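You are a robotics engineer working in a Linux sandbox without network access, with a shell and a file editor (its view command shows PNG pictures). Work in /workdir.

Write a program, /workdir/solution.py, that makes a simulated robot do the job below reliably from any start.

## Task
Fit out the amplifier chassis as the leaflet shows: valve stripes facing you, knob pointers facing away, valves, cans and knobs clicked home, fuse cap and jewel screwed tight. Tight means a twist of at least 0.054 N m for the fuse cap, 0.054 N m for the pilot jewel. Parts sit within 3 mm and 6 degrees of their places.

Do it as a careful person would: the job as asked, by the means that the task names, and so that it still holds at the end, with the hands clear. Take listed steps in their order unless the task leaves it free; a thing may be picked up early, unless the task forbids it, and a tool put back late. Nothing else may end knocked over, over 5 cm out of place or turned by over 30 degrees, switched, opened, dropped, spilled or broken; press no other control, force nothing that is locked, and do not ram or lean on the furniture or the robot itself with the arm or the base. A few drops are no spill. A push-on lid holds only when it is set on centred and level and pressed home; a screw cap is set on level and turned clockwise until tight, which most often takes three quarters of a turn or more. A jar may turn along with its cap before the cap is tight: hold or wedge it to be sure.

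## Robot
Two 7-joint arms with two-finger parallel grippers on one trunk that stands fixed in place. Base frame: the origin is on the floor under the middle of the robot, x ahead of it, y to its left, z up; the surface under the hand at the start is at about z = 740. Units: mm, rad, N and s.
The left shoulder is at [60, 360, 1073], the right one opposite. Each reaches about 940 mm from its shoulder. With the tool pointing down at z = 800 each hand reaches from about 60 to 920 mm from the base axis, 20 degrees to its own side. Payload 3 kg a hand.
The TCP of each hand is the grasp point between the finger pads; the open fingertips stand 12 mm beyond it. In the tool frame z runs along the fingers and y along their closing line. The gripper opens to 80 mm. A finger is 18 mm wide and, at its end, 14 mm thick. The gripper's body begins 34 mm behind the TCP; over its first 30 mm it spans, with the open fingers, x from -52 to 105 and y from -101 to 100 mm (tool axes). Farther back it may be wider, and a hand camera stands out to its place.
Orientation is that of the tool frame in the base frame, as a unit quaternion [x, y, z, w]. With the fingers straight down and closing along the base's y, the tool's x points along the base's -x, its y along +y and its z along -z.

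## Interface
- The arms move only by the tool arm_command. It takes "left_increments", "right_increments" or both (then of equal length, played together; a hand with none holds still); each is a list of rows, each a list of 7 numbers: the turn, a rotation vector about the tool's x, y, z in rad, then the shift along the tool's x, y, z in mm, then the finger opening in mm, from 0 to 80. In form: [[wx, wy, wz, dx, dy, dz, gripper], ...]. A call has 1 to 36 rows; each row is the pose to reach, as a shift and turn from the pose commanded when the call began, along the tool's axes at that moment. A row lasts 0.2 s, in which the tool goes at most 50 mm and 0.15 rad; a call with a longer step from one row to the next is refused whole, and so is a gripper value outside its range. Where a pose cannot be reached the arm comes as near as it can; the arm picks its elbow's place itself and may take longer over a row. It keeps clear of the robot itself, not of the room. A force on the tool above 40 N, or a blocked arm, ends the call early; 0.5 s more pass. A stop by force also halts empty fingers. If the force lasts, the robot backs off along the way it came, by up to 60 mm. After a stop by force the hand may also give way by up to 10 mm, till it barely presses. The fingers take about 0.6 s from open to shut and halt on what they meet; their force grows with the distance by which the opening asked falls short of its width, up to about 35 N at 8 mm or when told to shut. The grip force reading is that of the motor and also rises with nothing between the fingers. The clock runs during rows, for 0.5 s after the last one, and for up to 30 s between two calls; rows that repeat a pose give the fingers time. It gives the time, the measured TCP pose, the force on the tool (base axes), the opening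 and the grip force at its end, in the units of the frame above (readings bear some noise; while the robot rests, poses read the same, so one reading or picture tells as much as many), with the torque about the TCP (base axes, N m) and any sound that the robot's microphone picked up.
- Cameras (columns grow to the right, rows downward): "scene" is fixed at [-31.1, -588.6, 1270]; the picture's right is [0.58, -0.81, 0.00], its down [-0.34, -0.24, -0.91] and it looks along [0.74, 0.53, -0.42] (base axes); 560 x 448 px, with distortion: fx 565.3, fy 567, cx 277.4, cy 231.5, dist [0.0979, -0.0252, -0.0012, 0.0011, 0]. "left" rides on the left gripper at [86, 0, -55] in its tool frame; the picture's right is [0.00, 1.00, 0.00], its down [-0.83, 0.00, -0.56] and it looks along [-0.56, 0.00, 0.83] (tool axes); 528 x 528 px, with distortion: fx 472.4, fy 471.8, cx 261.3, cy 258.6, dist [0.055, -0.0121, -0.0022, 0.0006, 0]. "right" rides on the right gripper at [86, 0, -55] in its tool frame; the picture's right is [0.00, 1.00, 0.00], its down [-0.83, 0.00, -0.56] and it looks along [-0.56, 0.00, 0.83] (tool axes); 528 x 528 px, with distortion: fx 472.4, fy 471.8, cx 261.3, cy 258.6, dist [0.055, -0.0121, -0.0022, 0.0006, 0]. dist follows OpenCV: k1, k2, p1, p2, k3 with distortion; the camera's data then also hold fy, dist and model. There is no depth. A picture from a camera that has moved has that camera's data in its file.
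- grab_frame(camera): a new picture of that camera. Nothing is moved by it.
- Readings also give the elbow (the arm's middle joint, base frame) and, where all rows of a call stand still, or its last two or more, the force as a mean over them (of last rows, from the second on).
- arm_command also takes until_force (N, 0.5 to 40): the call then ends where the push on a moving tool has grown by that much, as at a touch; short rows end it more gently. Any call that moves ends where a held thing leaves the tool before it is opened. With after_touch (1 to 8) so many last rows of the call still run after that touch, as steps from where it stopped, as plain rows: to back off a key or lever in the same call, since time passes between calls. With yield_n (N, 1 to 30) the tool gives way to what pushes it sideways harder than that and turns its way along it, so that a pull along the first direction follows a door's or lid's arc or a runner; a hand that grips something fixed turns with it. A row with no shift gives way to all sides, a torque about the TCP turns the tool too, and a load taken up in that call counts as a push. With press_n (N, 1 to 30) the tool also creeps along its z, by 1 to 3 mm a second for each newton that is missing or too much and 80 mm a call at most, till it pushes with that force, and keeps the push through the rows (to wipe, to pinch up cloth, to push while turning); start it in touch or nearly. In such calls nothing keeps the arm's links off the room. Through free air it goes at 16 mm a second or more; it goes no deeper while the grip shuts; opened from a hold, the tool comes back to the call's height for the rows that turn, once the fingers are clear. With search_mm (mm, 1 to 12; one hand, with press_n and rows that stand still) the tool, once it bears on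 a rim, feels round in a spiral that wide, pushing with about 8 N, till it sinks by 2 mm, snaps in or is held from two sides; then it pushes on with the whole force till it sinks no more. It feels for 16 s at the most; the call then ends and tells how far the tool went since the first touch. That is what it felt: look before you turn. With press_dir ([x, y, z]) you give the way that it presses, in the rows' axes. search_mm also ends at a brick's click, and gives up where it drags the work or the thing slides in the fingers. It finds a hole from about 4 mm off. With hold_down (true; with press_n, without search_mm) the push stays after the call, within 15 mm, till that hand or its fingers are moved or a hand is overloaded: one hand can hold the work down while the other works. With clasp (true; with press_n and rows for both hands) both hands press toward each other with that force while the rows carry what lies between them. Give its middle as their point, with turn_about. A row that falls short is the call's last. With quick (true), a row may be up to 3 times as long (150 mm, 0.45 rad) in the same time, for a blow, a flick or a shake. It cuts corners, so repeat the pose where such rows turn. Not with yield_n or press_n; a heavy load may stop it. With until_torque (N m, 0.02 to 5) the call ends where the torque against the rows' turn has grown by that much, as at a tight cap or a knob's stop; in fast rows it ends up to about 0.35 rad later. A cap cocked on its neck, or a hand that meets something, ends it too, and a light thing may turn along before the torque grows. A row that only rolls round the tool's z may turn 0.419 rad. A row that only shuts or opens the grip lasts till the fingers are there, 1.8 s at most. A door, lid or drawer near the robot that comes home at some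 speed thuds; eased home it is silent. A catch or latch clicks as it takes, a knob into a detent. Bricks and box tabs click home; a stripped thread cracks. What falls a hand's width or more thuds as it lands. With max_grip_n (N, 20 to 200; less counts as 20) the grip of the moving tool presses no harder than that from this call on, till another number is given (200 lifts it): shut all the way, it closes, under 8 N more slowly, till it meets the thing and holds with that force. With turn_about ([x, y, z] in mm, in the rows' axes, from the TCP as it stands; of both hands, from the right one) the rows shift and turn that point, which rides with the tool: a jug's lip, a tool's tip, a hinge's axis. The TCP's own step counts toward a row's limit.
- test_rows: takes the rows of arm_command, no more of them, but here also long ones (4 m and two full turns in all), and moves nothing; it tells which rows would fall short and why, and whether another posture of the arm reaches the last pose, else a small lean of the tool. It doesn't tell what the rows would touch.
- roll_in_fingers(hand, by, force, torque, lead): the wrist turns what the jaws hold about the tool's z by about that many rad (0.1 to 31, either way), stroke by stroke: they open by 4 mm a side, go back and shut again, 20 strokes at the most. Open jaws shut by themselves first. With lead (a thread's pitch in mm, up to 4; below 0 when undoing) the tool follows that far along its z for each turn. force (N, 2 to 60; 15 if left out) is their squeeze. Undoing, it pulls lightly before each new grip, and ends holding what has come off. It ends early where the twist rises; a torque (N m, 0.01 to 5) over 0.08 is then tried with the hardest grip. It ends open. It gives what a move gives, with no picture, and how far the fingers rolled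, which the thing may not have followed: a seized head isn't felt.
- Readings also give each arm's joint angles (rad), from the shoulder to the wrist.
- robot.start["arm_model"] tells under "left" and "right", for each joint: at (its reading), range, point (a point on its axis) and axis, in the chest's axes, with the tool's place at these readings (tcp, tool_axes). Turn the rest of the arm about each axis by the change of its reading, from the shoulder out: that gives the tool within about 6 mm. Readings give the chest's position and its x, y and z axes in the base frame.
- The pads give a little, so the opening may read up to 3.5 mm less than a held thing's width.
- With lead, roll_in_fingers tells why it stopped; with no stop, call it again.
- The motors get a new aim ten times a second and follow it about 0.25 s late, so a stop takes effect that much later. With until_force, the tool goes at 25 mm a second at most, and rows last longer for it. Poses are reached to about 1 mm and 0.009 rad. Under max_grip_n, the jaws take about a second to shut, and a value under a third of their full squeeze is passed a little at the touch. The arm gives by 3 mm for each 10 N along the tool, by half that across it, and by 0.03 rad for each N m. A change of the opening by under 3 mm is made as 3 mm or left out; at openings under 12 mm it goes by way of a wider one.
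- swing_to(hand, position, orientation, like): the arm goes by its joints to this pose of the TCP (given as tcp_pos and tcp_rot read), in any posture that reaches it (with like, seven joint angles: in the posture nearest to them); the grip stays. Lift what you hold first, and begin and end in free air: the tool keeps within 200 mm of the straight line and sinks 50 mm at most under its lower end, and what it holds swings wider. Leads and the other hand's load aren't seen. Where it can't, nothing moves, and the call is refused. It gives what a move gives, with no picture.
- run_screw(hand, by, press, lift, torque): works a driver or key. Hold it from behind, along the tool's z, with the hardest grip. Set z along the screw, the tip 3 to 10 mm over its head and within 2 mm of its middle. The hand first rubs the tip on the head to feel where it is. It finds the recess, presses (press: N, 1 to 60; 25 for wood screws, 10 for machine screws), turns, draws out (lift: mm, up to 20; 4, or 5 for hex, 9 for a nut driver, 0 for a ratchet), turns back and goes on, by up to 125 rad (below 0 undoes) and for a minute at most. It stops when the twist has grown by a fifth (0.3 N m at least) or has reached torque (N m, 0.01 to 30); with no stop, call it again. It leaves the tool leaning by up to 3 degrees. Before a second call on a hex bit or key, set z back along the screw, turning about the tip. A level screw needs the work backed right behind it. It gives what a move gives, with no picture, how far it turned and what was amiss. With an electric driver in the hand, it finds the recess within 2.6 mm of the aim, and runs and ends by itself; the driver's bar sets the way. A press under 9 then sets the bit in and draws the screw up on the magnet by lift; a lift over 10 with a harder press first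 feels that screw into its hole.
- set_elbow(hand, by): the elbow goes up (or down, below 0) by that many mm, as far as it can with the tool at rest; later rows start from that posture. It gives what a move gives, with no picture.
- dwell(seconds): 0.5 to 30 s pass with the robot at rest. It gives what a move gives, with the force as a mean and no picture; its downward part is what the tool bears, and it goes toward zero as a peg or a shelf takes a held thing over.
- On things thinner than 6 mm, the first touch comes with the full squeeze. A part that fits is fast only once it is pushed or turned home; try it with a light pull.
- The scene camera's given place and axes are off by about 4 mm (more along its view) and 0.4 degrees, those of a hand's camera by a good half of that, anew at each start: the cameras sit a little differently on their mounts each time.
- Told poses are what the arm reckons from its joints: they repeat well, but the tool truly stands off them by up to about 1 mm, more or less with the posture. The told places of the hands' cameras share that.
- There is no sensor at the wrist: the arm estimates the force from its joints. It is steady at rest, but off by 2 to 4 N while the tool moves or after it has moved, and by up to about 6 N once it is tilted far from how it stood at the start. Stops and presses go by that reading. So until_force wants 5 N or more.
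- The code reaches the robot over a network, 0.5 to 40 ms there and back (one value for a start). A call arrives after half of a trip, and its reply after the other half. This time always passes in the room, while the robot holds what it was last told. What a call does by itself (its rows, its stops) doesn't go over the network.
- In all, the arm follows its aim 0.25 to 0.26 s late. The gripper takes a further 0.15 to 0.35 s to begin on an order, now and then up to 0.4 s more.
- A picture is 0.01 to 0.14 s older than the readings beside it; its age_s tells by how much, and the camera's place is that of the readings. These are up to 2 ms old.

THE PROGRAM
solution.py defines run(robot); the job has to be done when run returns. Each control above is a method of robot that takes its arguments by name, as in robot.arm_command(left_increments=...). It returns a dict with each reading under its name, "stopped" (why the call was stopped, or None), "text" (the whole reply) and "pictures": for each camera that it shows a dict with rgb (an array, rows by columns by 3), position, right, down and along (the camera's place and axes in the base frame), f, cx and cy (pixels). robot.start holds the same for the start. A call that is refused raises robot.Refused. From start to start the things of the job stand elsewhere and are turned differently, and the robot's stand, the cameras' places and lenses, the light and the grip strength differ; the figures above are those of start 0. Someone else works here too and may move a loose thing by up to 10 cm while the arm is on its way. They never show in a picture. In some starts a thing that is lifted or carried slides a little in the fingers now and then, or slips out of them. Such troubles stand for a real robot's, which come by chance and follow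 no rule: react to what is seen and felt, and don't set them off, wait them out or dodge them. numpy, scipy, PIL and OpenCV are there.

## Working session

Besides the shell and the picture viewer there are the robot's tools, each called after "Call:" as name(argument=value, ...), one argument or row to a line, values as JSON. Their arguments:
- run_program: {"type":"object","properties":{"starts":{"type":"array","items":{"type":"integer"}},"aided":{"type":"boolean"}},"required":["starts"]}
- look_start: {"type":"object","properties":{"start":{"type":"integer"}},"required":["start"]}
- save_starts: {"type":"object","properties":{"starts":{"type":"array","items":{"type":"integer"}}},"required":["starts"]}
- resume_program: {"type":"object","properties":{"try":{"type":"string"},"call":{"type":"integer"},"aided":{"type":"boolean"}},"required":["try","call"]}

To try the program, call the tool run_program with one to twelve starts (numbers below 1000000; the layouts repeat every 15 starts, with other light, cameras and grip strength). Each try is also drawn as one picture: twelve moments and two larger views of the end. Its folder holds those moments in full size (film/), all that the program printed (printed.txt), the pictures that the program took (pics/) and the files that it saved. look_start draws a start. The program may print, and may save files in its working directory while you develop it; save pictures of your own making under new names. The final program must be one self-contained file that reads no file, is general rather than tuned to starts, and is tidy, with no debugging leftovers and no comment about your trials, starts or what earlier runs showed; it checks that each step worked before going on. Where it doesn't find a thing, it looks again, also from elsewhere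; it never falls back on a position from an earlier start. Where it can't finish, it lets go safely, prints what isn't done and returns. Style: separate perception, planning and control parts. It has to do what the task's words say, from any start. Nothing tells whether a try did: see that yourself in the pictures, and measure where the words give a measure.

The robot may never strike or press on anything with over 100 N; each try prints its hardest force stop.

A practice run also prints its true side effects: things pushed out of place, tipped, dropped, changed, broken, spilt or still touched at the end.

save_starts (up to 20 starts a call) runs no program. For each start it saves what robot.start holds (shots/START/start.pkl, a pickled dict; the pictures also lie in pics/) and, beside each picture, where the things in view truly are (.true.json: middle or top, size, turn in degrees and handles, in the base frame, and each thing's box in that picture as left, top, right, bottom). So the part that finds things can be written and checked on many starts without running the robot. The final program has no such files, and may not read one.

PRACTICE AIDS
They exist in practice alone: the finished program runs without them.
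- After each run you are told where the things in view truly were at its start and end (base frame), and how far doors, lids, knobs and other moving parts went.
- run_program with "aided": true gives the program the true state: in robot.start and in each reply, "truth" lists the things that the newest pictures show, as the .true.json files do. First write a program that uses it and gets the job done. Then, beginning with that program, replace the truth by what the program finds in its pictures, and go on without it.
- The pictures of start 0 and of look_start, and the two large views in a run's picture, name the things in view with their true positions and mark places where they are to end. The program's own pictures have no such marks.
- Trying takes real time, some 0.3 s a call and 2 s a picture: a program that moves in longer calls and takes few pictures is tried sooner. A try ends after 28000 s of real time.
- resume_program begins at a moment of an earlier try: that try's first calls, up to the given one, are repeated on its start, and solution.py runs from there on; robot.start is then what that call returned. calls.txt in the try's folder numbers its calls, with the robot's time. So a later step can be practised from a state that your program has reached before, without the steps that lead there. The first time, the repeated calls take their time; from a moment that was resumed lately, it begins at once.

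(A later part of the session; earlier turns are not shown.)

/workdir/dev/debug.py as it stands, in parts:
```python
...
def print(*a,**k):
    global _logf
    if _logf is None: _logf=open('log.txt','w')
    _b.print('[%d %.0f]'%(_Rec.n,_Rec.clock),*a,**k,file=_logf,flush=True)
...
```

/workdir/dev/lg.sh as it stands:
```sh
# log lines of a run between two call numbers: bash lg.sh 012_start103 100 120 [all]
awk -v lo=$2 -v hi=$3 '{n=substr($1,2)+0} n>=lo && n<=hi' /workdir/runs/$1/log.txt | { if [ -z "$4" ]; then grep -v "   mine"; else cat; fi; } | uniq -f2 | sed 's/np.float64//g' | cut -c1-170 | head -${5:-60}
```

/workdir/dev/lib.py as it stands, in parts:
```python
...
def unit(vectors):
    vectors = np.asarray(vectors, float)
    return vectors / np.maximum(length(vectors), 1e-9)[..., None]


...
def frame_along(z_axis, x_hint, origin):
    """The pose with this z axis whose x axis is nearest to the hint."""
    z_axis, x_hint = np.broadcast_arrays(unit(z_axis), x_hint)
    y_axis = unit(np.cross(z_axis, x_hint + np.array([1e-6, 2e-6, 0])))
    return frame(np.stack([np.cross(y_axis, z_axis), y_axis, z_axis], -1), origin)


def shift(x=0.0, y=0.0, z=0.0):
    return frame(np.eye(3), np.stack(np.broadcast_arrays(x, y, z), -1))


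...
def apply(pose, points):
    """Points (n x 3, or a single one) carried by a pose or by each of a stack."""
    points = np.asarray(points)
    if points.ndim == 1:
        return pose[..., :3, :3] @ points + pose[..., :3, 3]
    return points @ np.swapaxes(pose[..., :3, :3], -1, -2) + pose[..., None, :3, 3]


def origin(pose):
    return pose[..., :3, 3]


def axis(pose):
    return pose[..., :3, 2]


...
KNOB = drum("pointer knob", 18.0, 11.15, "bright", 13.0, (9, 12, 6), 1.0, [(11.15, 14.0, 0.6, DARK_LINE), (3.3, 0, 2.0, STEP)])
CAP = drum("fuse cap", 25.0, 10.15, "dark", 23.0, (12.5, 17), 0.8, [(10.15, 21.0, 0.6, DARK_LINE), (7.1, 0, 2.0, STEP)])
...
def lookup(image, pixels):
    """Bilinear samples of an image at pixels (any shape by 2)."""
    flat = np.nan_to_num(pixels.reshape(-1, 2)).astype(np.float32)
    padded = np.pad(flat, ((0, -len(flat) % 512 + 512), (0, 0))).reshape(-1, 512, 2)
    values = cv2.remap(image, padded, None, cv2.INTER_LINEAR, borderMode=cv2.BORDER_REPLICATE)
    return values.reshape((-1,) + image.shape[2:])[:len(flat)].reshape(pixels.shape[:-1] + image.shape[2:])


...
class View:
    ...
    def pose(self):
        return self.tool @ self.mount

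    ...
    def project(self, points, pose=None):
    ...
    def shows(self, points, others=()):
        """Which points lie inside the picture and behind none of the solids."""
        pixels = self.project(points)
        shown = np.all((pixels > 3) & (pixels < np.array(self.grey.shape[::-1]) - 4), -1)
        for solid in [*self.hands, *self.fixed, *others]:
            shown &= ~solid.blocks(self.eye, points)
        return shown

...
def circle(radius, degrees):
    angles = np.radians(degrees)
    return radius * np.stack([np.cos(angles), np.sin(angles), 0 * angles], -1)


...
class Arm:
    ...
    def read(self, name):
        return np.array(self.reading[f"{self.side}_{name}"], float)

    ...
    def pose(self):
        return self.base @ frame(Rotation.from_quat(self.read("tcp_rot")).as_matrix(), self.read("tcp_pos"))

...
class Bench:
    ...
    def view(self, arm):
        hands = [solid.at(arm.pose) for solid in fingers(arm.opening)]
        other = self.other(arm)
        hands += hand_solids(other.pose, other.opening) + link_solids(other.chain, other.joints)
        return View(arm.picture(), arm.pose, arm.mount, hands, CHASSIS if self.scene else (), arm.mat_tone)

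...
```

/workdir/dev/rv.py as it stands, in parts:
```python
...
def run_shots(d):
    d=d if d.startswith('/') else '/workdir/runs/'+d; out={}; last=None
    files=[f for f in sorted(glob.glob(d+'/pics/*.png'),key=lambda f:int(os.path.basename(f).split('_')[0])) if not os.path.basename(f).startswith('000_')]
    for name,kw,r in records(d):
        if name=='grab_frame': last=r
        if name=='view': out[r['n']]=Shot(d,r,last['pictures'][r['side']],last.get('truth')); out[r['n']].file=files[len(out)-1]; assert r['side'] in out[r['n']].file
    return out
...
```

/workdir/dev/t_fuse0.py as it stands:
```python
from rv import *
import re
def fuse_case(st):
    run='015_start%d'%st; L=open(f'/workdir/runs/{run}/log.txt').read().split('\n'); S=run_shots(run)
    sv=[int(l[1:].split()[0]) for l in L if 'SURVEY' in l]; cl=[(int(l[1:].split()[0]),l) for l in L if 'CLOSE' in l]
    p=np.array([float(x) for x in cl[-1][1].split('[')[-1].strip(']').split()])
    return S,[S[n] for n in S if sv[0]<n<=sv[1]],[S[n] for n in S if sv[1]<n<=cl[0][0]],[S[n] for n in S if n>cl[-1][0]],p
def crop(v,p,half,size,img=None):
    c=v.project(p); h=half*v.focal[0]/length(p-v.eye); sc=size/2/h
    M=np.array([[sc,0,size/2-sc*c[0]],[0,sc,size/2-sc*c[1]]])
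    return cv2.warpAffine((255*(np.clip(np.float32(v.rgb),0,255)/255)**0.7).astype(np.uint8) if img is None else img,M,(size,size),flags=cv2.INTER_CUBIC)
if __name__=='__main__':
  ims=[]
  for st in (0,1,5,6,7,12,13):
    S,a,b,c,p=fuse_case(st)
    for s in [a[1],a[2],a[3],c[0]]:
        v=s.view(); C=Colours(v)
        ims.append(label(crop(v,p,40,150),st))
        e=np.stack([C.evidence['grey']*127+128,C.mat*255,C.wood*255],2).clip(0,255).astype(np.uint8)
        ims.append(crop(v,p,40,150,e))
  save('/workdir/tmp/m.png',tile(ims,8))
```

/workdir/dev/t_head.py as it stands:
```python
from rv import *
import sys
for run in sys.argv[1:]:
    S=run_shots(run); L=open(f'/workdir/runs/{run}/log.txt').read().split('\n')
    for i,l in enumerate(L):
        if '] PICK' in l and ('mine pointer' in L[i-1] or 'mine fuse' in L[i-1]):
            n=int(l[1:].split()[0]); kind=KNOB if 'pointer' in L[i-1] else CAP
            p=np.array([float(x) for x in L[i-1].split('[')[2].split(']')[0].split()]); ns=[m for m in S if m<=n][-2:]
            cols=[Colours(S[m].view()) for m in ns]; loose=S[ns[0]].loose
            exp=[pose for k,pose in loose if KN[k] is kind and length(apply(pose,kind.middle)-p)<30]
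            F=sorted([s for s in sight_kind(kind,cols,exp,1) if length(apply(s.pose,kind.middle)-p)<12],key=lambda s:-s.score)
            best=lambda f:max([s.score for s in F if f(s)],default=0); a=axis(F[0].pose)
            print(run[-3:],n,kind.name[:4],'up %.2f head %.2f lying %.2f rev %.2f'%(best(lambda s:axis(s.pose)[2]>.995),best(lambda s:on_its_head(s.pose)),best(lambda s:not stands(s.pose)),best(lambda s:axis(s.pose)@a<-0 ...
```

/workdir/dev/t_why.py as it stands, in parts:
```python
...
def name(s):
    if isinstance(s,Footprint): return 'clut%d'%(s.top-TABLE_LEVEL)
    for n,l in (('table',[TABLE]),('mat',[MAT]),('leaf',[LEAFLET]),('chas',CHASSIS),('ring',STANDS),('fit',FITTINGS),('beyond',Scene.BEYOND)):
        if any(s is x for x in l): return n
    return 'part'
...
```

View /workdir/tmp/m.png

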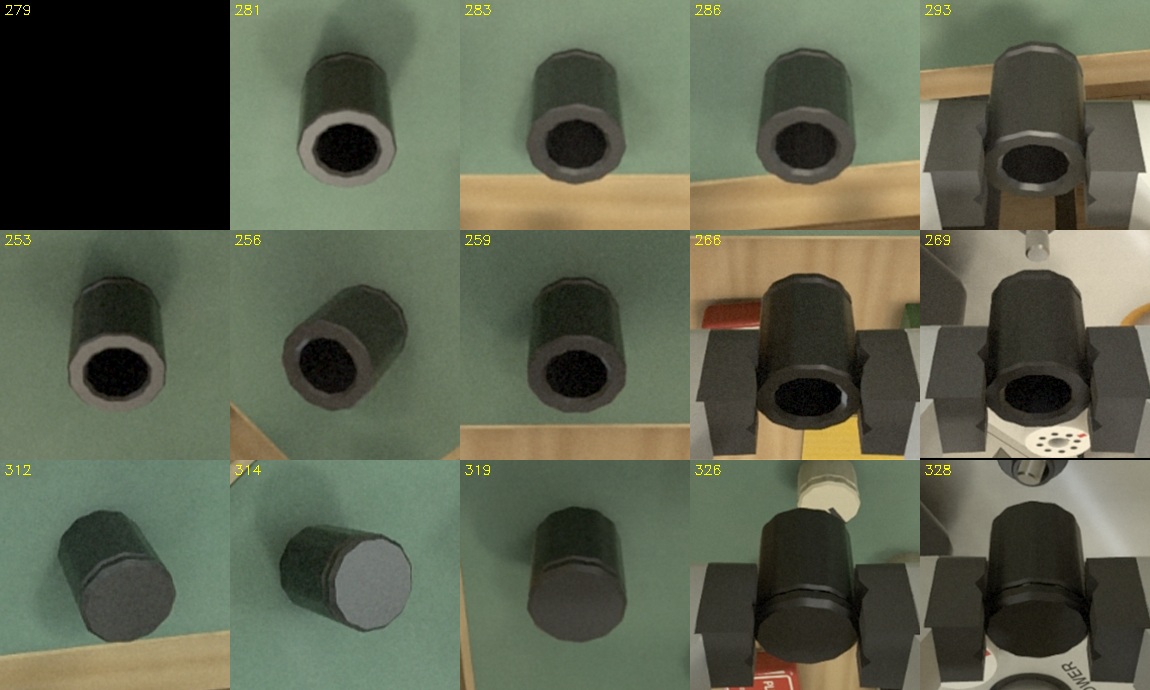

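```bash
cd /workdir/dev; cat src/36_marks.py | head -70; sed -n 1,80p src/30_view.py
```

```text
# =============================================================================
# Perception: stripes, pointers and what else lies on the table
# =============================================================================

AZIMUTHS = np.arange(360.0)
STRIPE_RADIUS = 16.2


def bump_middle(profile, peak, half_width):
    """The middle of the bump that a profile over AZIMUTHS has round an index."""
    near = np.arange(-half_width, half_width + 1)
    bump = profile[(peak + near) % len(profile)]
    bump = np.maximum(bump - (bump.max() + max(bump[0], bump[-1])) / 2, 0) + 1e-9
    return peak + (near @ bump) / bump.sum()


def find_stripe(pose, view):
    """The azimuth of a valve's stripe (or None), how squarely it is seen, and which azimuths were examined.

    The stripe is told from a glint by its two sharp edges."""
    heights = np.linspace(BASE_BOTTOM + 3.5, BASE_TOP - 3.5, 9)
    points = apply(pose, (circle(STRIPE_RADIUS, AZIMUTHS) + heights[:, None, None] * Z).reshape(-1, 3)).reshape(9, -1, 3)
    sight = unit(apply(inverse(pose), view.eye) - circle(STRIPE_RADIUS, AZIMUTHS) - Z * heights[4])
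    across = np.hypot(sight[:, 0], sight[:, 1])
    facing = np.sum(sight * circle(1, AZIMUTHS), 1) / across * (across > 0.25)
    shown = view.shows(points) & (facing > 0.15)
    examined = ndimage.minimum_filter1d((shown.sum(0) >= 4).astype(int), 25, mode="wrap") * (facing > 0.4) > 0
    white = np.log(lookup(view.rgb[..., 2], view.project(points)) + 12)
    shown = ndimage.minimum_filter1d(shown.astype(int), 5, axis=1, mode="wrap")
    rise = np.sum((np.roll(white, -2, 1) - np.roll(white, 2, 1)) * shown, 0) / np.maximum(shown.sum(0), 1)
    sharp = rise - (np.roll(rise, 4) + np.roll(rise, -4)) / 2
    opens, shuts = (ndimage.maximum_filter1d(np.minimum(sign * rise, sign * sharp), 3, mode="wrap") for sign in (1, -1))
    merit = np.minimum(np.roll(opens, 6), np.roll(shuts, -6)) * examined
    peak = int(round(bump_middle(merit, merit.argmax(), 5))) % len(AZIMUTHS)
    LOG.append((merit.max(), peak, facing[peak]))  #D
    if merit.max() < 0.24:
        return None, 0.0, examined
    return wrap((bump_middle(rise, peak - 6, 5) + bump_middle(-rise, peak + 6, 5)) / 2), facing[peak], examined


def bar_direction(top, view, azimuth):
    """The direction in which a dark bar runs from near the middle of a face, given roughly."""
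    along, across, aside = np.linspace(2.5, 9.5, 15), np.linspace(-2.4, 2.4, 33), 0.0
    for _ in range(3):
        points = apply(top @ turn(Z, azimuth), np.stack(grid(along, across + aside, [0]), -1)).reshape(15, 33, 3)
        grey, shown = lookup(view.rgb, view.project(points)).mean(2), view.shows(points).all(1)
        if shown.sum() < 10:
            break
        dark = np.clip(1 - grey / np.linspace(grey[:, 0], grey[:, -1], 33, axis=1).clip(1), 0, 1)
        dark = np.clip(dark / (dark.max(1, keepdims=True) + 1e-6), 0.2, 0.8) - 0.2 + 1e-6
        slope, offset = np.polyfit(along[shown], (dark @ across / dark.sum(1))[shown], 1)
        azimuth, aside = azimuth + np.degrees(np.arctan(slope)), aside + offset
    return azimuth


def find_pointer(pose, view):
    """The azimuth of a knob's pointer (or None), how squarely it is seen, and which azimuths were examined."""
    radii = np.linspace(3.5, 9.0, 8)
    points = apply(pose, (circle(1, AZIMUTHS) * radii[:, None, None] + Z * KNOB.length).reshape(-1, 3)).reshape(8, -1, 3)
    facing = axis(pose) @ unit(view.eye - points[0, 0])
    shown = view.shows(points) & (facing > 0.3)
    examined = shown.sum(0) >= 4
    if not examined.any():
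        return None, 0.0, examined
    grey = lookup(view.grey, view.project(points))
    dark = np.sum((np.median(grey[shown]) - grey) * shown, 0) / np.maximum(shown.sum(0), 1) * examined
    merit = dark - np.maximum(np.roll(dark, 20), np.roll(dark, -20))
    LOG.append((merit.max(), merit.argmax(), facing))  #D

# =============================================================================
# Perception: pictures and the chassis
# =============================================================================

def lookup(image, pixels):
    """Bilinear samples of an image at pixels (any shape by 2)."""
    flat = np.nan_to_num(pixels.reshape(-1, 2)).astype(np.float32)
    padded = np.pad(flat, ((0, -len(flat) % 512 + 512), (0, 0))).reshape(-1, 512, 2)
    values = cv2.remap(image, padded, None, cv2.INTER_LINEAR, borderMode=cv2.BORDER_REPLICATE)
    return values.reshape((-1,) + image.shape[2:])[:len(flat)].reshape(pixels.shape[:-1] + image.shape[2:])


def blur(image, sigma):
    return cv2.GaussianBlur(image, (0, 0), sigma)


class View:
    """A picture, the pose of the hand that took it, and the solids that may hide things in it."""

    def __init__(self, picture, tool, mount, hands=(), fixed=(), mat_tone=None):
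        self.rgb = picture["rgb"].astype(np.float32)
        self.grey = np.log(self.rgb.mean(2) + 8)
        self.focal = np.array([picture["f"], picture["fy"]], float)
        self.centre = np.array([picture["cx"], picture["cy"]], float)
        self.lens = np.array(picture["dist"], float)
        self.tool, self.mount, self.hands, self.fixed = tool, mount, list(hands), list(fixed)
        self.smoothed, self.mat_tone = {}, mat_tone

    def smooth(self, sigma):
        sigma = round(sigma * 2) / 2
        if sigma not in self.smoothed:
            self.smoothed[sigma] = blur(self.rgb, sigma)
        return self.smoothed[sigma]

    @property
    def pose(self):
        return self.tool @ self.mount

    @property
    def eye(self):
        return origin(self.pose)

    def project(self, points, pose=None):
        pose = self.pose if pose is None else pose
        local = (points - origin(pose)) @ pose[:3, :3]
        x, y = np.clip(np.moveaxis(local[..., :2] / np.maximum(local[..., 2:], 1e-3), -1, 0), -1, 1)
        k1, k2, p1, p2, k3 = self.lens
        r2 = x * x + y * y
        radial = 1 + r2 * (k1 + r2 * (k2 + r2 * k3))
        bent = [x * radial + 2 * p1 * x * y + p2 * (r2 + 2 * x * x), y * radial + p1 * (r2 + 2 * y * y) + 2 * p2 * x * y]
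        return np.stack(bent, -1) * self.focal + self.centre

    def shows(self, points, others=()):
        """Which points lie inside the picture and behind none of the solids."""
        pixels = self.project(points)
        shown = np.all((pixels > 3) & (pixels < np.array(self.grey.shape[::-1]) - 4), -1)
        for solid in [*self.hands, *self.fixed, *others]:
            shown &= ~solid.blocks(self.eye, points)
        return shown

    def covered_by(self, solids, grow=0):
        """A mask of the pixels on which the solids lie."""
        mask = np.zeros(self.grey.shape, np.uint8)
        for solid in solids:
            points = solid.surface(max(solid.half.max() / 10, 4))
            points = points[(points - self.eye) @ axis(self.pose) > 15]
            if len(points) > 2:
                cv2.fillConvexPoly(mask, cv2.convexHull(np.round(self.project(points)).astype(np.int32)), 1)
        return cv2.dilate(mask, np.ones((2 * grow + 1,) * 2)) > 0

    @cached_property
    def tones(self):
        """For each pixel: log brightness, red against green, and green against blue."""
        red, green, blue = np.moveaxis(np.log(self.smooth(1.0) + 4), 2, 0)
        return np.stack([(red + green + blue) / 3, red - green, green - blue], 2)

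    def plan_view(self, image, pose, half, step):
        """The image as it lies on a square of a pose's xy plane: rows along x, columns along y."""
        ticks = np.arange(-half, half + step / 2, step)
```

```bash
cd /workdir/dev; OMP_NUM_THREADS=1 python3 t_head.py 016_start0 016_start9 016_start2 016_start10 016_start1 016_start6 2>&1 | cut -c1-150
```

```text
rt0 53 fuse up 0.75 head 0.47 lying 0.00 rev 0.47  ?0 |  yaw 97.0 tilt 0 my tilt 180
rt0 75 fuse up 0.71 head 0.56 lying 0.81 rev 0.73  ?-90  yaw -90.0 tilt 88 my tilt 91
rt0 116 fuse up 0.58 head 0.51 lying 0.70 rev 0.69  ?149  yaw -30.0 tilt 88 my tilt 89
rt0 139 fuse up 0.70 head 0.49 lying 0.81 rev 0.69  ?-32  yaw -30.0 tilt 88 my tilt 91
rt0 283 fuse up 0.73 head 0.72 lying 0.42 rev 0.72  ?-38  yaw 29.0 tilt 180 my tilt 0
rt0 403 fuse up 0.72 head 0.70 lying 0.00 rev 0.70  ?-12  yaw -33.0 tilt 180 my tilt 1
rt0 525 fuse up 0.74 head 0.75 lying 0.00 rev 0.74  ?-60  yaw 23.0 tilt 180 my tilt 180
rt0 548 fuse up 0.69 head 0.58 lying 0.84 rev 0.72  ?-90  yaw -180.0 tilt 88 my tilt 89
rt9 53 fuse up 0.72 head 0.50 lying 0.00 rev 0.50  ?0 |  yaw 21.0 tilt 0 my tilt 180
rt9 79 fuse up 0.67 head 0.59 lying 0.79 rev 0.79  ?60   yaw -28.0 tilt 88 my tilt 89
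rt9 104 fuse up 0.64 head 0.59 lying 0.68 rev 0.68  ?137  yaw 61.0 tilt 88 my tilt 90
rt9 130 fuse up 0.68 head 0.61 lying 0.82 rev 0.77  ?-9   yaw -88.0 tilt 88 my tilt 91
rt9 256 fuse up 0.71 head 0.67 lying 0.00 rev 0.67  ?-0   yaw -15.0 tilt 180 my tilt 0
rt9 380 fuse up 0.72 head 0.66 lying 0.00 rev 0.66  ?150  yaw 136.0 tilt 180 my tilt 0
rt9 502 fuse up 0.71 head 0.67 lying 0.00 rev 0.67  ?150  yaw 138.0 tilt 180 my tilt 0
rt2 54 fuse up 0.74 head 0.48 lying 0.00 rev 0.48  ?-0   yaw 179.0 tilt 0 my tilt 180
rt2 77 fuse up 0.73 head 0.59 lying 0.78 rev 0.74  ?131  yaw -62.0 tilt 88 my tilt 90
rt2 242 fuse up 0.73 head 0.75 lying 0.00 rev 0.73  ?0 |  yaw 90.0 tilt 180 my tilt 180
rt2 264 fuse up 0.69 head 0.58 lying 0.83 rev 0.78  ?168  yaw -150.0 tilt 90 my tilt 90
rt2 290 fuse up 0.59 head 0.55 lying 0.78 rev 0.69  ?90   yaw 180.0 tilt 90 my tilt 90
rt2 314 fuse up 0.84 head 0.56 lying 0.63 rev 0.56  ?-0   yaw 66.0 tilt 0 my tilt 0
t10 53 fuse up 0.78 head 0.54 lying 0.54 rev 0.54  ?-0   yaw 83.0 tilt 0 my tilt 180
t10 78 fuse up 0.63 head 0.53 lying 0.70 rev 0.60  ?-15  yaw -59.0 tilt 88 my tilt 89
t10 104 fuse up 0.61 head 0.52 lying 0.81 rev 0.72  ?3 |  yaw -89.0 tilt 88 my tilt 91
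t10 128 fuse up 0.58 head 0.54 lying 0.68 rev 0.66  ?1 |  yaw -89.0 tilt 88 my tilt 89
t10 261 fuse up 0.74 head 0.52 lying 0.00 rev 0.52  ?-0   yaw 74.0 tilt 0 my tilt 0
rt1 55 poin up 0.79 head 0.52 lying 0.56 rev 0.52  ?-16  yaw 105.0 tilt 0 my tilt 180
rt1 99 poin up 0.42 head 0.36 lying 0.60 rev 0.00  ?-36  yaw -36.0 tilt 86 my tilt 85
rt1 255 poin up 0.46 head 0.35 lying 0.71 rev 0.00  122   yaw 31.0 tilt 86 my tilt 87
rt1 276 poin up 0.61 head 0.48 lying 0.58 rev 0.48  -60   yaw -151.0 tilt 0 my tilt 0
rt6 53 poin up 0.64 head 0.44 lying 0.55 rev 0.44  ?-2   yaw -92.0 tilt 0 my tilt 180
rt6 78 poin up 0.49 head 0.35 lying 0.68 rev 0.60  ?-59  yaw 120.0 tilt 90 my tilt 90
rt6 103 poin up 0.52 head 0.41 lying 0.75 rev 0.67  ?-14  yaw 30.0 tilt 90 my tilt 90
rt6 218 poin up 0.54 head 0.55 lying 0.50 rev 0.54  ?0 |  yaw 147.0 tilt 180 my tilt 180
rt6 239 poin up 0.45 head 0.31 lying 0.60 rev 0.53  -24   yaw -23.0 tilt 90 my tilt 91
rt6 262 poin up 0.50 head 0.39 lying 0.76 rev 0.65  0 |   yaw 0.0 tilt 90 my tilt 90
rt6 285 poin up 0.49 head 0.37 lying 0.70 rev 0.62  0 |   yaw -5.0 tilt 86 my tilt 88
rt6 307 poin up 0.50 head 0.35 lying 0.74 rev 0.64  -29   yaw -36.0 tilt 86 my tilt 88
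rt6 327 poin up 0.50 head 0.36 lying 0.75 rev 0.65  -29   yaw -35.0 tilt 86 my tilt 88
rt6 350 poin up 0.50 head 0.36 lying 0.76 rev 0.66  -26   yaw -32.0 tilt 86 my tilt 87
rt6 372 poin up 0.50 head 0.36 lying 0.76 rev 0.66  1 |   yaw -5.0 tilt 86 my tilt 87
rt6 398 poin up 0.44 head 0.32 lying 0.65 rev 0.00  63 |  yaw 57.0 tilt 86 my tilt 87
rt6 423 poin up 0.61 head 0.44 lying 0.59 rev 0.44  -150  yaw 120.0 tilt 0 my tilt 0
rt6 447 poin up 0.57 head 0.38 lying 0.61 rev 0.49  ?-82  yaw 120.0 tilt 0 my tilt 89
rt6 471 poin up 0.70 head 0.49 lying 0.56 rev 0.49  -129  yaw 141.0 tilt 0 my tilt 0
```

```bash
cd /workdir/dev; cat > t_bore.py <<'E'
from t_fuse0 import *
import sys,pickle
def contrast(kind,pose,view):
    out=[]
    for end in (0,1):
        face=pose@shift(z=end*kind.length)
        facing=(2*end-1)*axis(pose)@unit(view.eye-origin(face))
        rings=apply(face,np.concatenate([circle(r,np.arange(0,360,15)) for r in ((1.6,7.0) if kind is KNOB else (3.0,8.3))])).reshape(2,-1,3)
        if facing>0.3 and view.shows(rings).all():
            inner,outer=lookup(view.grey,view.project(rings))
            out.append((end,round(facing,2),round(np.percentile(outer,40)-np.percentile(inner,70),2)))
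    return out
ims=[]
for run in sys.argv[1:]:
    S=run_shots(run); L=open(f'/workdir/runs/{run}/log.txt').read().split('\n')
    for i,l in enumerate(L):
        if '] PICK' in l and ('mine pointer' in L[i-1] or 'mine fuse' in L[i-1]):
            n=int(l[1:].split()[0]); kind=KNOB if 'pointer' in L[i-1] else CAP
            p=np.array([float(x) for x in L[i-1].split('[')[2].split(']')[0].split()]); ns=[m for m in S if m<=n][-2:]
            a=np.array(eval(L[i-1].split('ax ')[1].split(' mk')[0])); pose=frame_along(unit(a),[0.3,0.5,0.81],p)@shift(z=-kind.length/2)
            cs=[c for m in ns for c in contrast(kind,pose,S[m].view())]
            print(run[-5:],n,kind.name[:4],[tuple(float(x) for x in c) for c in cs],L[i-1].split('mk')[1][:5],L[i-1].split('true')[-1][10:])
E
OMP_NUM_THREADS=1 python3 t_bore.py 016_start0 016_start9 016_start2 016_start10 016_start1 016_start6 2>&1 | cut -c1-150;  OMP_NUM_THREADS=1 python3 t_bore.py 014_start112 014_start113 014_start114 014_start116 014_start117 014_start118 2>&1 | cut -c1-150
```

```text
tart0 53 fuse [(0.0, 0.8, -0.029999999329447746), (0.0, 0.81, -0.019999999552965164)]  ?0 | tilt 0 my tilt 180
tart0 75 fuse [(1.0, 0.48, 0.12999999523162842), (0.0, 0.48, -0.05999999865889549)]  ?-90  tilt 88 my tilt 91
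tart0 116 fuse [(0.0, 0.48, -0.05000000074505806), (1.0, 0.51, 0.8600000143051147)]  ?149  tilt 88 my tilt 89
tart0 139 fuse [(1.0, 0.5, 0.6600000262260437)]  ?-32  tilt 88 my tilt 91
tart0 283 fuse [(1.0, 0.8, 2.380000114440918), (1.0, 0.8, 1.100000023841858)]  ?-38 tilt 180 my tilt 0
tart0 403 fuse [(1.0, 0.8, 2.3499999046325684), (1.0, 0.81, 1.4500000476837158)]  ?-12  tilt 180 my tilt 1
tart0 525 fuse [(0.0, 0.81, 2.4200000762939453), (0.0, 0.8, 1.340000033378601)]  ?-60 tilt 180 my tilt 180
tart0 548 fuse [(1.0, 0.51, -0.07999999821186066), (0.0, 0.47, 0.38999998569488525)]  ?-90 0 tilt 88 my tilt 89
tart9 53 fuse [(0.0, 0.79, -0.029999999329447746), (0.0, 0.81, -0.009999999776482582)]  ?0 | tilt 0 my tilt 180
tart9 79 fuse [(0.0, 0.47, 0.5899999737739563), (1.0, 0.51, -0.05000000074505806)]  ?60   tilt 88 my tilt 89
tart9 104 fuse [(0.0, 0.5, 0.0), (1.0, 0.3, 0.6499999761581421)]  ?137 tilt 88 my tilt 90
tart9 130 fuse [(1.0, 0.46, 0.44999998807907104), (0.0, 0.52, -0.03999999910593033)]  ?-9   tilt 88 my tilt 91
tart9 256 fuse [(1.0, 0.79, 2.200000047683716), (1.0, 0.81, 1.100000023841858)]  ?-0   tilt 180 my tilt 0
tart9 380 fuse [(1.0, 0.8, 1.190000057220459), (1.0, 0.91, 1.5399999618530273)]  ?150  tilt 180 my tilt 0
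tart9 502 fuse [(1.0, 0.8, 1.2999999523162842), (1.0, 0.91, 1.5299999713897705)]  ?150  tilt 180 my tilt 0
tart2 54 fuse [(0.0, 0.8, -0.05999999865889549), (0.0, 0.8, -0.05999999865889549)]  ?-0   tilt 0 my tilt 180
tart2 77 fuse [(1.0, 0.52, 0.36000001430511475), (0.0, 0.46, -0.03999999910593033)]  ?131  tilt 88 my tilt 90
tart2 242 fuse [(0.0, 0.8, 1.8799999952316284), (0.0, 0.8, 1.3600000143051147)]  ?0 | tilt 180 my tilt 180
tart2 264 fuse [(1.0, 0.5, -0.05000000074505806), (0.0, 0.48, 0.1899999976158142)]  ?168 0 tilt 90 my tilt 90
tart2 290 fuse [(1.0, 0.5, -0.05000000074505806), (0.0, 0.49, 0.6899999976158142)]  ?90   tilt 90 my tilt 90
tart2 314 fuse [(1.0, 0.79, 0.0), (1.0, 0.83, -0.019999999552965164)]  ?-0  tilt 0 my tilt 0
art10 53 fuse [(0.0, 0.82, -0.05999999865889549), (0.0, 0.79, -0.009999999776482582)]  ?-0  tilt 0 my tilt 180
art10 78 fuse [(1.0, 0.55, 0.5899999737739563), (0.0, 0.39, -0.05000000074505806)]  ?-15  tilt 88 my tilt 89
art10 104 fuse [(1.0, 0.47, 0.46000000834465027), (0.0, 0.52, -0.019999999552965164)]  ?3 |  tilt 88 my tilt 91
art10 128 fuse [(0.0, 0.45, 0.33000001311302185), (1.0, 0.52, -0.009999999776482582)]  ?1 |  tilt 88 my tilt 89
art10 261 fuse [(1.0, 0.81, -0.03999999910593033), (1.0, 0.8, -0.009999999776482582)]  ?-0  tilt 0 my tilt 0
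tart1 55 poin [(0.0, 0.8, 0.0), (0.0, 0.82, -0.009999999776482582)]  ?-16  tilt 0 my tilt 180
tart1 99 poin []  ?-36  tilt 86 my tilt 85
tart1 255 poin [(1.0, 0.55, -0.07999999821186066), (0.0, 0.46, 0.029999999329447746)]  122  tilt 86 my tilt 87
tart1 276 poin [(1.0, 0.81, -0.0), (1.0, 0.85, -0.09000000357627869)]  -60  0 tilt 0 my tilt 0
tart6 53 poin [(0.0, 0.82, -0.03999999910593033), (0.0, 0.81, -0.009999999776482582)]  ?-2   tilt 0 my tilt 180
tart6 78 poin [(1.0, 0.54, -0.09000000357627869), (0.0, 0.47, -0.009999999776482582)]  ?-59  tilt 90 my tilt 90
tart6 103 poin [(1.0, 0.51, 0.05000000074505806), (0.0, 0.52, -0.009999999776482582)]  ?-14 tilt 90 my tilt 90
tart6 218 poin [(0.0, 0.82, 1.090000033378601), (0.0, 0.81, 1.0499999523162842)]  ?0 |  tilt 180 my tilt 180
tart6 239 poin [(1.0, 0.51, -0.029999999329447746), (0.0, 0.47, 0.46000000834465027)]  -24   tilt 90 my tilt 91
tart6 262 poin [(1.0, 0.5, -0.019999999552965164), (0.0, 0.51, 0.3400000035762787)]  0 |  ilt 90 my tilt 90
tart6 285 poin [(1.0, 0.54, -0.019999999552965164), (0.0, 0.48, 0.3499999940395355)]  0 |  tilt 86 my tilt 88
tart6 307 poin [(1.0, 0.55, -0.05000000074505806), (0.0, 0.47, 0.5299999713897705)]  -29   tilt 86 my tilt 88
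tart6 327 poin [(1.0, 0.54, -0.029999999329447746), (0.0, 0.47, 0.49000000953674316)]  -29   tilt 86 my tilt 88
tart6 350 poin [(1.0, 0.54, -0.029999999329447746), (0.0, 0.48, 0.47999998927116394)]  -26   tilt 86 my tilt 87
tart6 372 poin [(1.0, 0.56, -0.029999999329447746), (0.0, 0.47, 0.28999999165534973)]  1 |  tilt 86 my tilt 87
tart6 398 poin [(1.0, 0.55, -0.009999999776482582), (0.0, 0.47, -0.11999999731779099)]  63 | tilt 86 my tilt 87
tart6 423 poin [(1.0, 0.92, -0.05000000074505806), (1.0, 0.82, -0.009999999776482582)]  -150  tilt 0 my tilt 0
tart6 447 poin []  ?-82  tilt 0 my tilt 89
tart6 471 poin [(1.0, 0.82, -0.009999999776482582), (1.0, 0.82, -0.029999999329447746)]  -129  tilt 0 my tilt 0
rt112 679 fuse [(1.0, 0.8, -0.05000000074505806), (1.0, 0.8, -0.03999999910593033)]  ?0 | tilt 0 my tilt 0
rt112 803 poin [(1.0, 0.81, -0.07000000029802322), (1.0, 0.81, -0.0)]  2 |   tilt 0 my tilt 0
rt112 839 poin [(1.0, 0.81, -0.009999999776482582), (1.0, 0.92, -0.029999999329447746)]  26 |  tilt 0 my tilt 0
rt112 863 poin [(1.0, 0.82, -0.0), (1.0, 0.82, -0.07000000029802322)]  113  tilt 0 my tilt 0
rt112 897 poin []  ?14  0 tilt 40 my tilt 94
rt112 908 poin []  ?101 0 tilt 86 my tilt 90
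rt112 931 poin [(1.0, 0.81, -0.009999999776482582), (1.0, 0.84, -0.019999999552965164)]  -29  0 tilt 0 my tilt 0
rt113 629 fuse [(1.0, 0.81, -0.019999999552965164), (1.0, 0.8, -0.05000000074505806)]  ?0 | 0 tilt 0 my tilt 0
rt113 652 fuse [(1.0, 0.81, -0.03999999910593033), (1.0, 0.81, -0.029999999329447746)]  ?-0  0 tilt 0 my tilt 0
rt113 676 fuse [(1.0, 0.8, -0.019999999552965164), (1.0, 0.81, -0.03999999910593033)]  ?-0  0 tilt 0 my tilt 0
rt113 698 fuse [(1.0, 0.8, -0.019999999552965164), (1.0, 0.81, -0.019999999552965164)]  ?0 | 0 tilt 0 my tilt 0
rt113 721 fuse [(1.0, 0.8, -0.019999999552965164), (1.0, 0.81, -0.019999999552965164)]  ?0 | 0 tilt 0 my tilt 0
rt113 742 fuse [(1.0, 0.8, -0.03999999910593033), (1.0, 0.81, -0.019999999552965164)]  ?0 | 0 tilt 0 my tilt 0
rt113 765 fuse [(1.0, 0.81, -0.019999999552965164), (1.0, 0.81, -0.019999999552965164)]  ?0 | 0 tilt 0 my tilt 0
rt113 787 fuse [(1.0, 0.8, -0.009999999776482582), (1.0, 0.81, -0.03999999910593033)]  ?0 | 0 tilt 0 my tilt 0
rt113 912 poin [(1.0, 0.81, -0.0), (1.0, 0.82, -0.0)]  -32  0 tilt 0 my tilt 0
rt113 939 poin [(1.0, 0.81, -0.0), (1.0, 0.82, -0.0)]  50 |  tilt 0 my tilt 0
rt113 964 poin [(1.0, 0.56, -0.029999999329447746), (0.0, 0.45, -0.18000000715255737)]  82 |  tilt 86 my tilt 87
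rt113 990 poin [(1.0, 0.81, 0.029999999329447746), (1.0, 0.83, -0.009999999776482582)]  -176 tilt 0 my tilt 0
rt113 1016 poin [(1.0, 0.57, -0.10000000149011612), (0.0, 0.46, -0.3199999928474426)]  -6 |  tilt 86 my tilt 87
rt113 1038 poin [(1.0, 0.58, -0.019999999552965164), (0.0, 0.44, -0.09000000357627869)]  -31  0 tilt 86 my tilt 86
rt113 1061 poin [(1.0, 0.85, -0.009999999776482582), (1.0, 0.82, -0.0)]  -30  0 tilt 0 my tilt 0
rt114 813 fuse [(1.0, 0.81, -0.05000000074505806), (1.0, 0.8, -0.019999999552965164)]  ?0 | tilt 0 my tilt 0
rt114 834 fuse [(1.0, 0.81, -0.05000000074505806), (1.0, 0.81, -0.009999999776482582)]  ?-0  tilt 0 my tilt 0
rt114 960 poin [(1.0, 0.81, -0.009999999776482582), (1.0, 0.81, -0.009999999776482582)]  40 |  tilt 0 my tilt 0
rt114 1007 poin []  ?59   tilt 38 my tilt 90
rt114 1019 poin [(1.0, 0.83, -0.019999999552965164), (1.0, 0.81, -0.019999999552965164)]  158  tilt 0 my tilt 0
rt114 1047 poin [(1.0, 0.81, -0.009999999776482582), (1.0, 0.82, -0.019999999552965164)]  118  tilt 0 my tilt 0
rt114 1068 poin [(1.0, 0.82, -0.029999999329447746), (1.0, 0.82, -0.0)]  118  tilt 0 my tilt 0
rt114 1097 poin [(1.0, 0.54, -0.05999999865889549), (0.0, 0.44, 0.5)]  163   tilt 90 my tilt 89
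rt114 1121 poin [(1.0, 0.51, -0.029999999329447746), (0.0, 0.5, 0.25)]  -58   tilt 90 my tilt 90
rt114 1149 poin [(1.0, 0.82, 0.0), (1.0, 0.83, -0.0)]  0 |   tilt 0 my tilt 0
rt114 1185 poin [(1.0, 0.81, -0.009999999776482582), (1.0, 0.82, -0.019999999552965164)]  10 |  tilt 0 my tilt 0
rt116 659 fuse [(1.0, 0.81, -0.07000000029802322), (1.0, 0.8, -0.009999999776482582)]  ?0 |  tilt 0 my tilt 0
rt116 681 fuse [(1.0, 0.8, -0.11999999731779099), (1.0, 0.8, -0.019999999552965164)]  ?0 |  tilt 0 my tilt 0
rt116 705 fuse [(1.0, 0.81, -0.03999999910593033), (1.0, 0.92, -0.05000000074505806)]  ?0 |  tilt 0 my tilt 0
rt116 826 poin [(1.0, 0.81, -0.009999999776482582), (1.0, 0.81, -0.0)]  166  tilt 0 my tilt 0
rt116 869 poin [(1.0, 0.56, -0.0), (0.0, 0.47, 0.03999999910593033)]  79 |  tilt 86 my tilt 87
rt116 895 poin [(1.0, 0.81, -0.009999999776482582), (1.0, 0.81, -0.0)]  169  tilt 0 my tilt 0
rt116 922 poin [(1.0, 0.82, -0.009999999776482582), (1.0, 0.81, -0.0)]  154  tilt 0 my tilt 0
rt116 947 poin [(1.0, 0.82, -0.0), (1.0, 0.82, -0.0)]  -171 tilt 0 my tilt 0
rt116 972 poin [(1.0, 0.81, -0.0), (1.0, 0.81, -0.0)]  150  tilt 0 my tilt 0
rt116 1001 poin [(0.0, 0.46, -0.12999999523162842), (1.0, 0.56, -0.05000000074505806)]  178  ilt 86 my tilt 87
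rt116 1024 poin [(1.0, 0.81, -0.009999999776482582), (1.0, 0.84, -0.009999999776482582)]  1 |   tilt 0 my tilt 0
rt117 694 fuse [(1.0, 0.8, -0.029999999329447746), (1.0, 0.8, -0.029999999329447746)]  ?0 | tilt 0 my tilt 0
rt117 716 fuse [(1.0, 0.8, -0.019999999552965164), (1.0, 0.81, -0.029999999329447746)]  ?0 | tilt 0 my tilt 0
rt117 840 poin [(1.0, 0.81, -0.009999999776482582), (1.0, 0.81, -0.009999999776482582)]  -28  0 tilt 0 my tilt 0
rt117 869 poin [(1.0, 0.81, -0.019999999552965164), (1.0, 0.81, 0.009999999776482582)]  97 | ilt 0 my tilt 0
rt117 896 poin [(1.0, 0.81, -0.009999999776482582), (1.0, 0.81, -0.009999999776482582)]  -69  0 tilt 0 my tilt 0
rt117 924 poin [(1.0, 0.46, 0.0), (0.0, 0.56, 0.05999999865889549)]  -97   tilt 90 my tilt 93
rt117 949 poin [(1.0, 0.82, -0.009999999776482582), (1.0, 0.82, -0.009999999776482582)]  60 |  tilt 0 my tilt 0
rt118 593 fuse [(1.0, 0.8, -0.03999999910593033), (1.0, 0.81, -0.009999999776482582)]  ?-0   tilt 0 my tilt 0
rt118 716 poin [(1.0, 0.81, -0.0), (1.0, 0.82, -0.019999999552965164)]  26 |  tilt 0 my tilt 0
rt118 737 poin [(1.0, 0.84, -0.009999999776482582), (1.0, 0.8, -0.009999999776482582)]  119  tilt 0 my tilt 3
rt118 766 poin [(1.0, 0.51, 0.009999999776482582), (1.0, 0.99, -0.029999999329447746)]  0 |   tilt 0 my tilt 23
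rt118 792 poin [(1.0, 0.81, -0.009999999776482582), (1.0, 0.92, -0.009999999776482582)]  72 |  tilt 0 my tilt 0
rt118 820 poin [(1.0, 0.82, -0.009999999776482582), (1.0, 0.92, -0.019999999552965164)]  111  tilt 0 my tilt 0
rt118 841 poin [(1.0, 0.81, -0.019999999552965164), (1.0, 0.82, -0.009999999776482582)]  -150  tilt 0 my tilt 0
rt118 870 poin [(1.0, 0.52, -0.05000000074505806), (0.0, 0.5, -0.14000000059604645)]  -174 ilt 90 my tilt 90
rt118 891 poin [(1.0, 0.52, -0.05000000074505806), (0.0, 0.49, -0.07000000029802322)]  -150 tilt 90 my tilt 89
rt118 914 poin [(1.0, 0.9, -0.03999999910593033), (1.0, 0.72, -0.009999999776482582)]  -180 tilt 0 my tilt 9
rt118 937 poin [(1.0, 0.82, -0.07999999821186066), (1.0, 0.92, 0.0)]  -150  tilt 0 my tilt 0
rt118 958 poin [(1.0, 0.84, -0.0), (1.0, 0.78, -0.0)]  -150  tilt 0 my tilt 3
```

```bash
cd /workdir/dev; bash lg.sh 016_start6 239 400 all 200 | grep -v "track\|descent\|elbow\|take " | cut -c1-140 | head -60
```

```text
[239 482]    mine pointer [  94.7 -345.3  -42. ] ax [0.39, 0.92, -0.01] mk -24 | err [0.2 0.4 0.2] true yaw -23.0 tilt 90 my tilt 91
[239 482] PICK ('right', 's12 p90 r-125', (36.3), 'cost 6.3 effort 4.0')
[249 498] grip right 1 agree 0.58 moved [ 0.3 -0.  -0.3] 0.4 deg s12 p90 r-125
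[249 498]    mine pointer [  95.4 -345.7   27.5] ax [0.39, 0.92, -0.03] mk -24 | err [-0.1  0.   0.7] true yaw -23.0 tilt 90 my tilt 92
[251 502] grip right 1 agree 0.56 moved [ 0.2  0.  -0.1] 0.3 deg s12 p90 r-125
[251 502]    mine pointer [ 100.1 -319.9   -6.1] ax [0.0, 1.0, -0.0] mk -0 | err [ 0.5 -0.1  1. ] true yaw -3.0 tilt 88 my tilt 90
[262 522]    mine pointer [ 100.7 -318.9  -41.8] ax [-0.01, 1.0, -0.0] mk 0 | err [ 1.  -0.1  0.3] true yaw 0.0 tilt 90 my tilt 90
[262 522] PICK ('right', 's6 p90 r-123', (36.3), 'cost 6.1 effort 4.0')
[272 535] grip right 1 agree 0.56 moved [0.2 0.1 0.1] 1.6 deg s6 p92 r-123
[272 535]    mine pointer [ 100.4 -319.3   28.1] ax [-0.01, 1.0, -0.04] mk -1 | err [-0.2  0.4  0.3] true yaw 0.0 tilt 90 my tilt 92
[274 538] grip right 1 agree 0.56 moved [ 0.1 -0.  -0.2] 0.6 deg s7 p91 r-123
[274 538]    mine pointer [ 120.2 -319.7   -6.6] ax [-0.01, 1.0, 0.01] mk 1 | err [0.5 0.1 0.6] true yaw -4.0 tilt 87 my tilt 89
[285 557]    mine pointer [ 114.9 -321.   -42. ] ax [0.03, 1.0, 0.03] mk 0 | err [ 0.3 -0.2  0.1] true yaw -5.0 tilt 86 my tilt 88
[285 557] PICK ('right', 's12 p90 r-136', (36.3), 'cost 6.1 effort 4.0')
[295 570] grip right 1 agree 0.52 moved [ 0.5  0.1 -1. ] 0.4 deg s13 p90 r-136
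[295 570]    mine pointer [ 114.7 -321.6   29.4] ax [0.03, 1.0, 0.03] mk 0 | err [0.1 0.2 0.6] true yaw -8.0 tilt 86 my tilt 88
[297 573] grip right 1 agree 0.51 moved [ 0.2  0.  -0.3] 0.9 deg s13 p89 r-136
[297 573]    mine pointer [ 119.6 -319.6   -5.8] ax [0.5, 0.86, 0.02] mk -29 | err [-0.  -0.8  0.4] true yaw -35.0 tilt 87 my tilt 89
[307 590]    mine pointer [ 120.4 -320.4  -41.8] ax [0.53, 0.85, 0.04] mk -29 | err [-0.2  0.4  0.3] true yaw -36.0 tilt 86 my tilt 88
[307 590] PICK ('right', 's12 p90 r-136', (36.3), 'cost 6.2 effort 4.0')
[315 602] grip right 1 agree 0.54 moved [ 0.2  0.1 -0.6] 1.1 deg s12 p89 r-136
[315 602]    mine pointer [ 119.7 -320.4   27.9] ax [0.53, 0.85, 0.05] mk -29 | err [0.1 0.4 0. ] true yaw -37.0 tilt 86 my tilt 87
[317 605] grip right 1 agree 0.53 moved [ 0.4  0.  -0.1] 0.7 deg s12 p89 r-136
[317 605]    mine pointer [ 100.4 -320.3   -6.4] ax [0.5, 0.87, -0.01] mk -30 | err [-0.2 -0.6  0.8] true yaw -32.0 tilt 89 my tilt 90
[327 622]    mine pointer [ 100.1 -320.8  -42. ] ax [0.51, 0.86, 0.04] mk -29 | err [ 0.5 -0.1  0.1] true yaw -35.0 tilt 86 my tilt 88
[327 622] PICK ('right', 's12 p90 r-137', (36.3), 'cost 6.2 effort 4.0')
[337 638] grip right 1 agree 0.54 moved [ 0.3 -0.1 -1.4] 1.0 deg s13 p89 r-137
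[337 638]    mine pointer [  99.8 -321.    29.6] ax [0.51, 0.86, 0.04] mk -28 | err [ 0.2  0.7 -0.3] true yaw -31.0 tilt 87 my tilt 88
[339 641] grip right 1 agree 0.51 moved [ 0.4  0.  -0. ] 0.9 deg s14 p90 r-136
[339 641]    mine pointer [  99.8 -320.1   -7.2] ax [0.5, 0.87, -0.01] mk -31 | err [ 0.2 -0.4  0.9] true yaw -29.0 tilt 89 my tilt 91
[350 658]    mine pointer [  99.5 -319.2  -41.8] ax [0.48, 0.88, 0.04] mk -26 | err [-0.1  0.5  0.4] true yaw -32.0 tilt 86 my tilt 87
[350 658] PICK ('right', 's12 p90 r-136', (36.3), 'cost 6.2 effort 4.0')
[359 675] grip right 1 agree 0.55 moved [ 0.4  0.1 -1. ] 0.5 deg s13 p89 r-136
[359 675]    mine pointer [  98.7 -319.9   28.9] ax [0.48, 0.87, 0.04] mk -26 | err [ 0.1 -0.2  0.1] true yaw -34.0 tilt 86 my tilt 87
[361 679] grip right 1 agree 0.55 moved [ 0.3 -0.  -0.1] 0.1 deg s13 p90 r-136
[361 679]    mine pointer [ 100.5 -319.8   -7.2] ax [-0.0, 1.0, 0.0] mk 0 | err [-0.1 -0.1 -0.1] true yaw -3.0 tilt 89 my tilt 90
[372 698]    mine pointer [ 100.8 -320.2  -41.8] ax [0.03, 1.0, 0.05] mk 1 | err [0.1 0.5 0.3] true yaw -5.0 tilt 86 my tilt 87
[372 698] PICK ('right', 's12 p90 r-136', (36.3), 'cost 6.1 effort 4.0')
[382 714] grip right 1 agree 0.56 moved [ 0.4 -0.1 -0.1] 1.3 deg s13 p91 r-136
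[382 714]    mine pointer [ 100.4 -321.3   28.1] ax [0.02, 1.0, 0.02] mk -0 | err [-0.2 -0.6  0.3] true yaw -4.0 tilt 86 my tilt 89
[384 718] grip right 1 agree 0.57 moved [ 0.2  0.  -0.2] 0.6 deg s13 p90 r-136
[384 718]    mine pointer [ -59.5 -318.6   -6.4] ax [-0.86, 0.51, 0.02] mk 61 | err [ 0.9  0.4 -0.2] true yaw 58.0 tilt 87 my tilt 89
[398 750]    mine pointer [ -61.8 -320.9  -41.7] ax [-0.86, 0.5, 0.05] mk 63 | err [-0.4  0.1  0.5] true yaw 57.0 tilt 86 my tilt 87
[398 750] PICK ('left', 's13 p-62 r43', (36.3), 'cost 5.9 effort 2.5')
```

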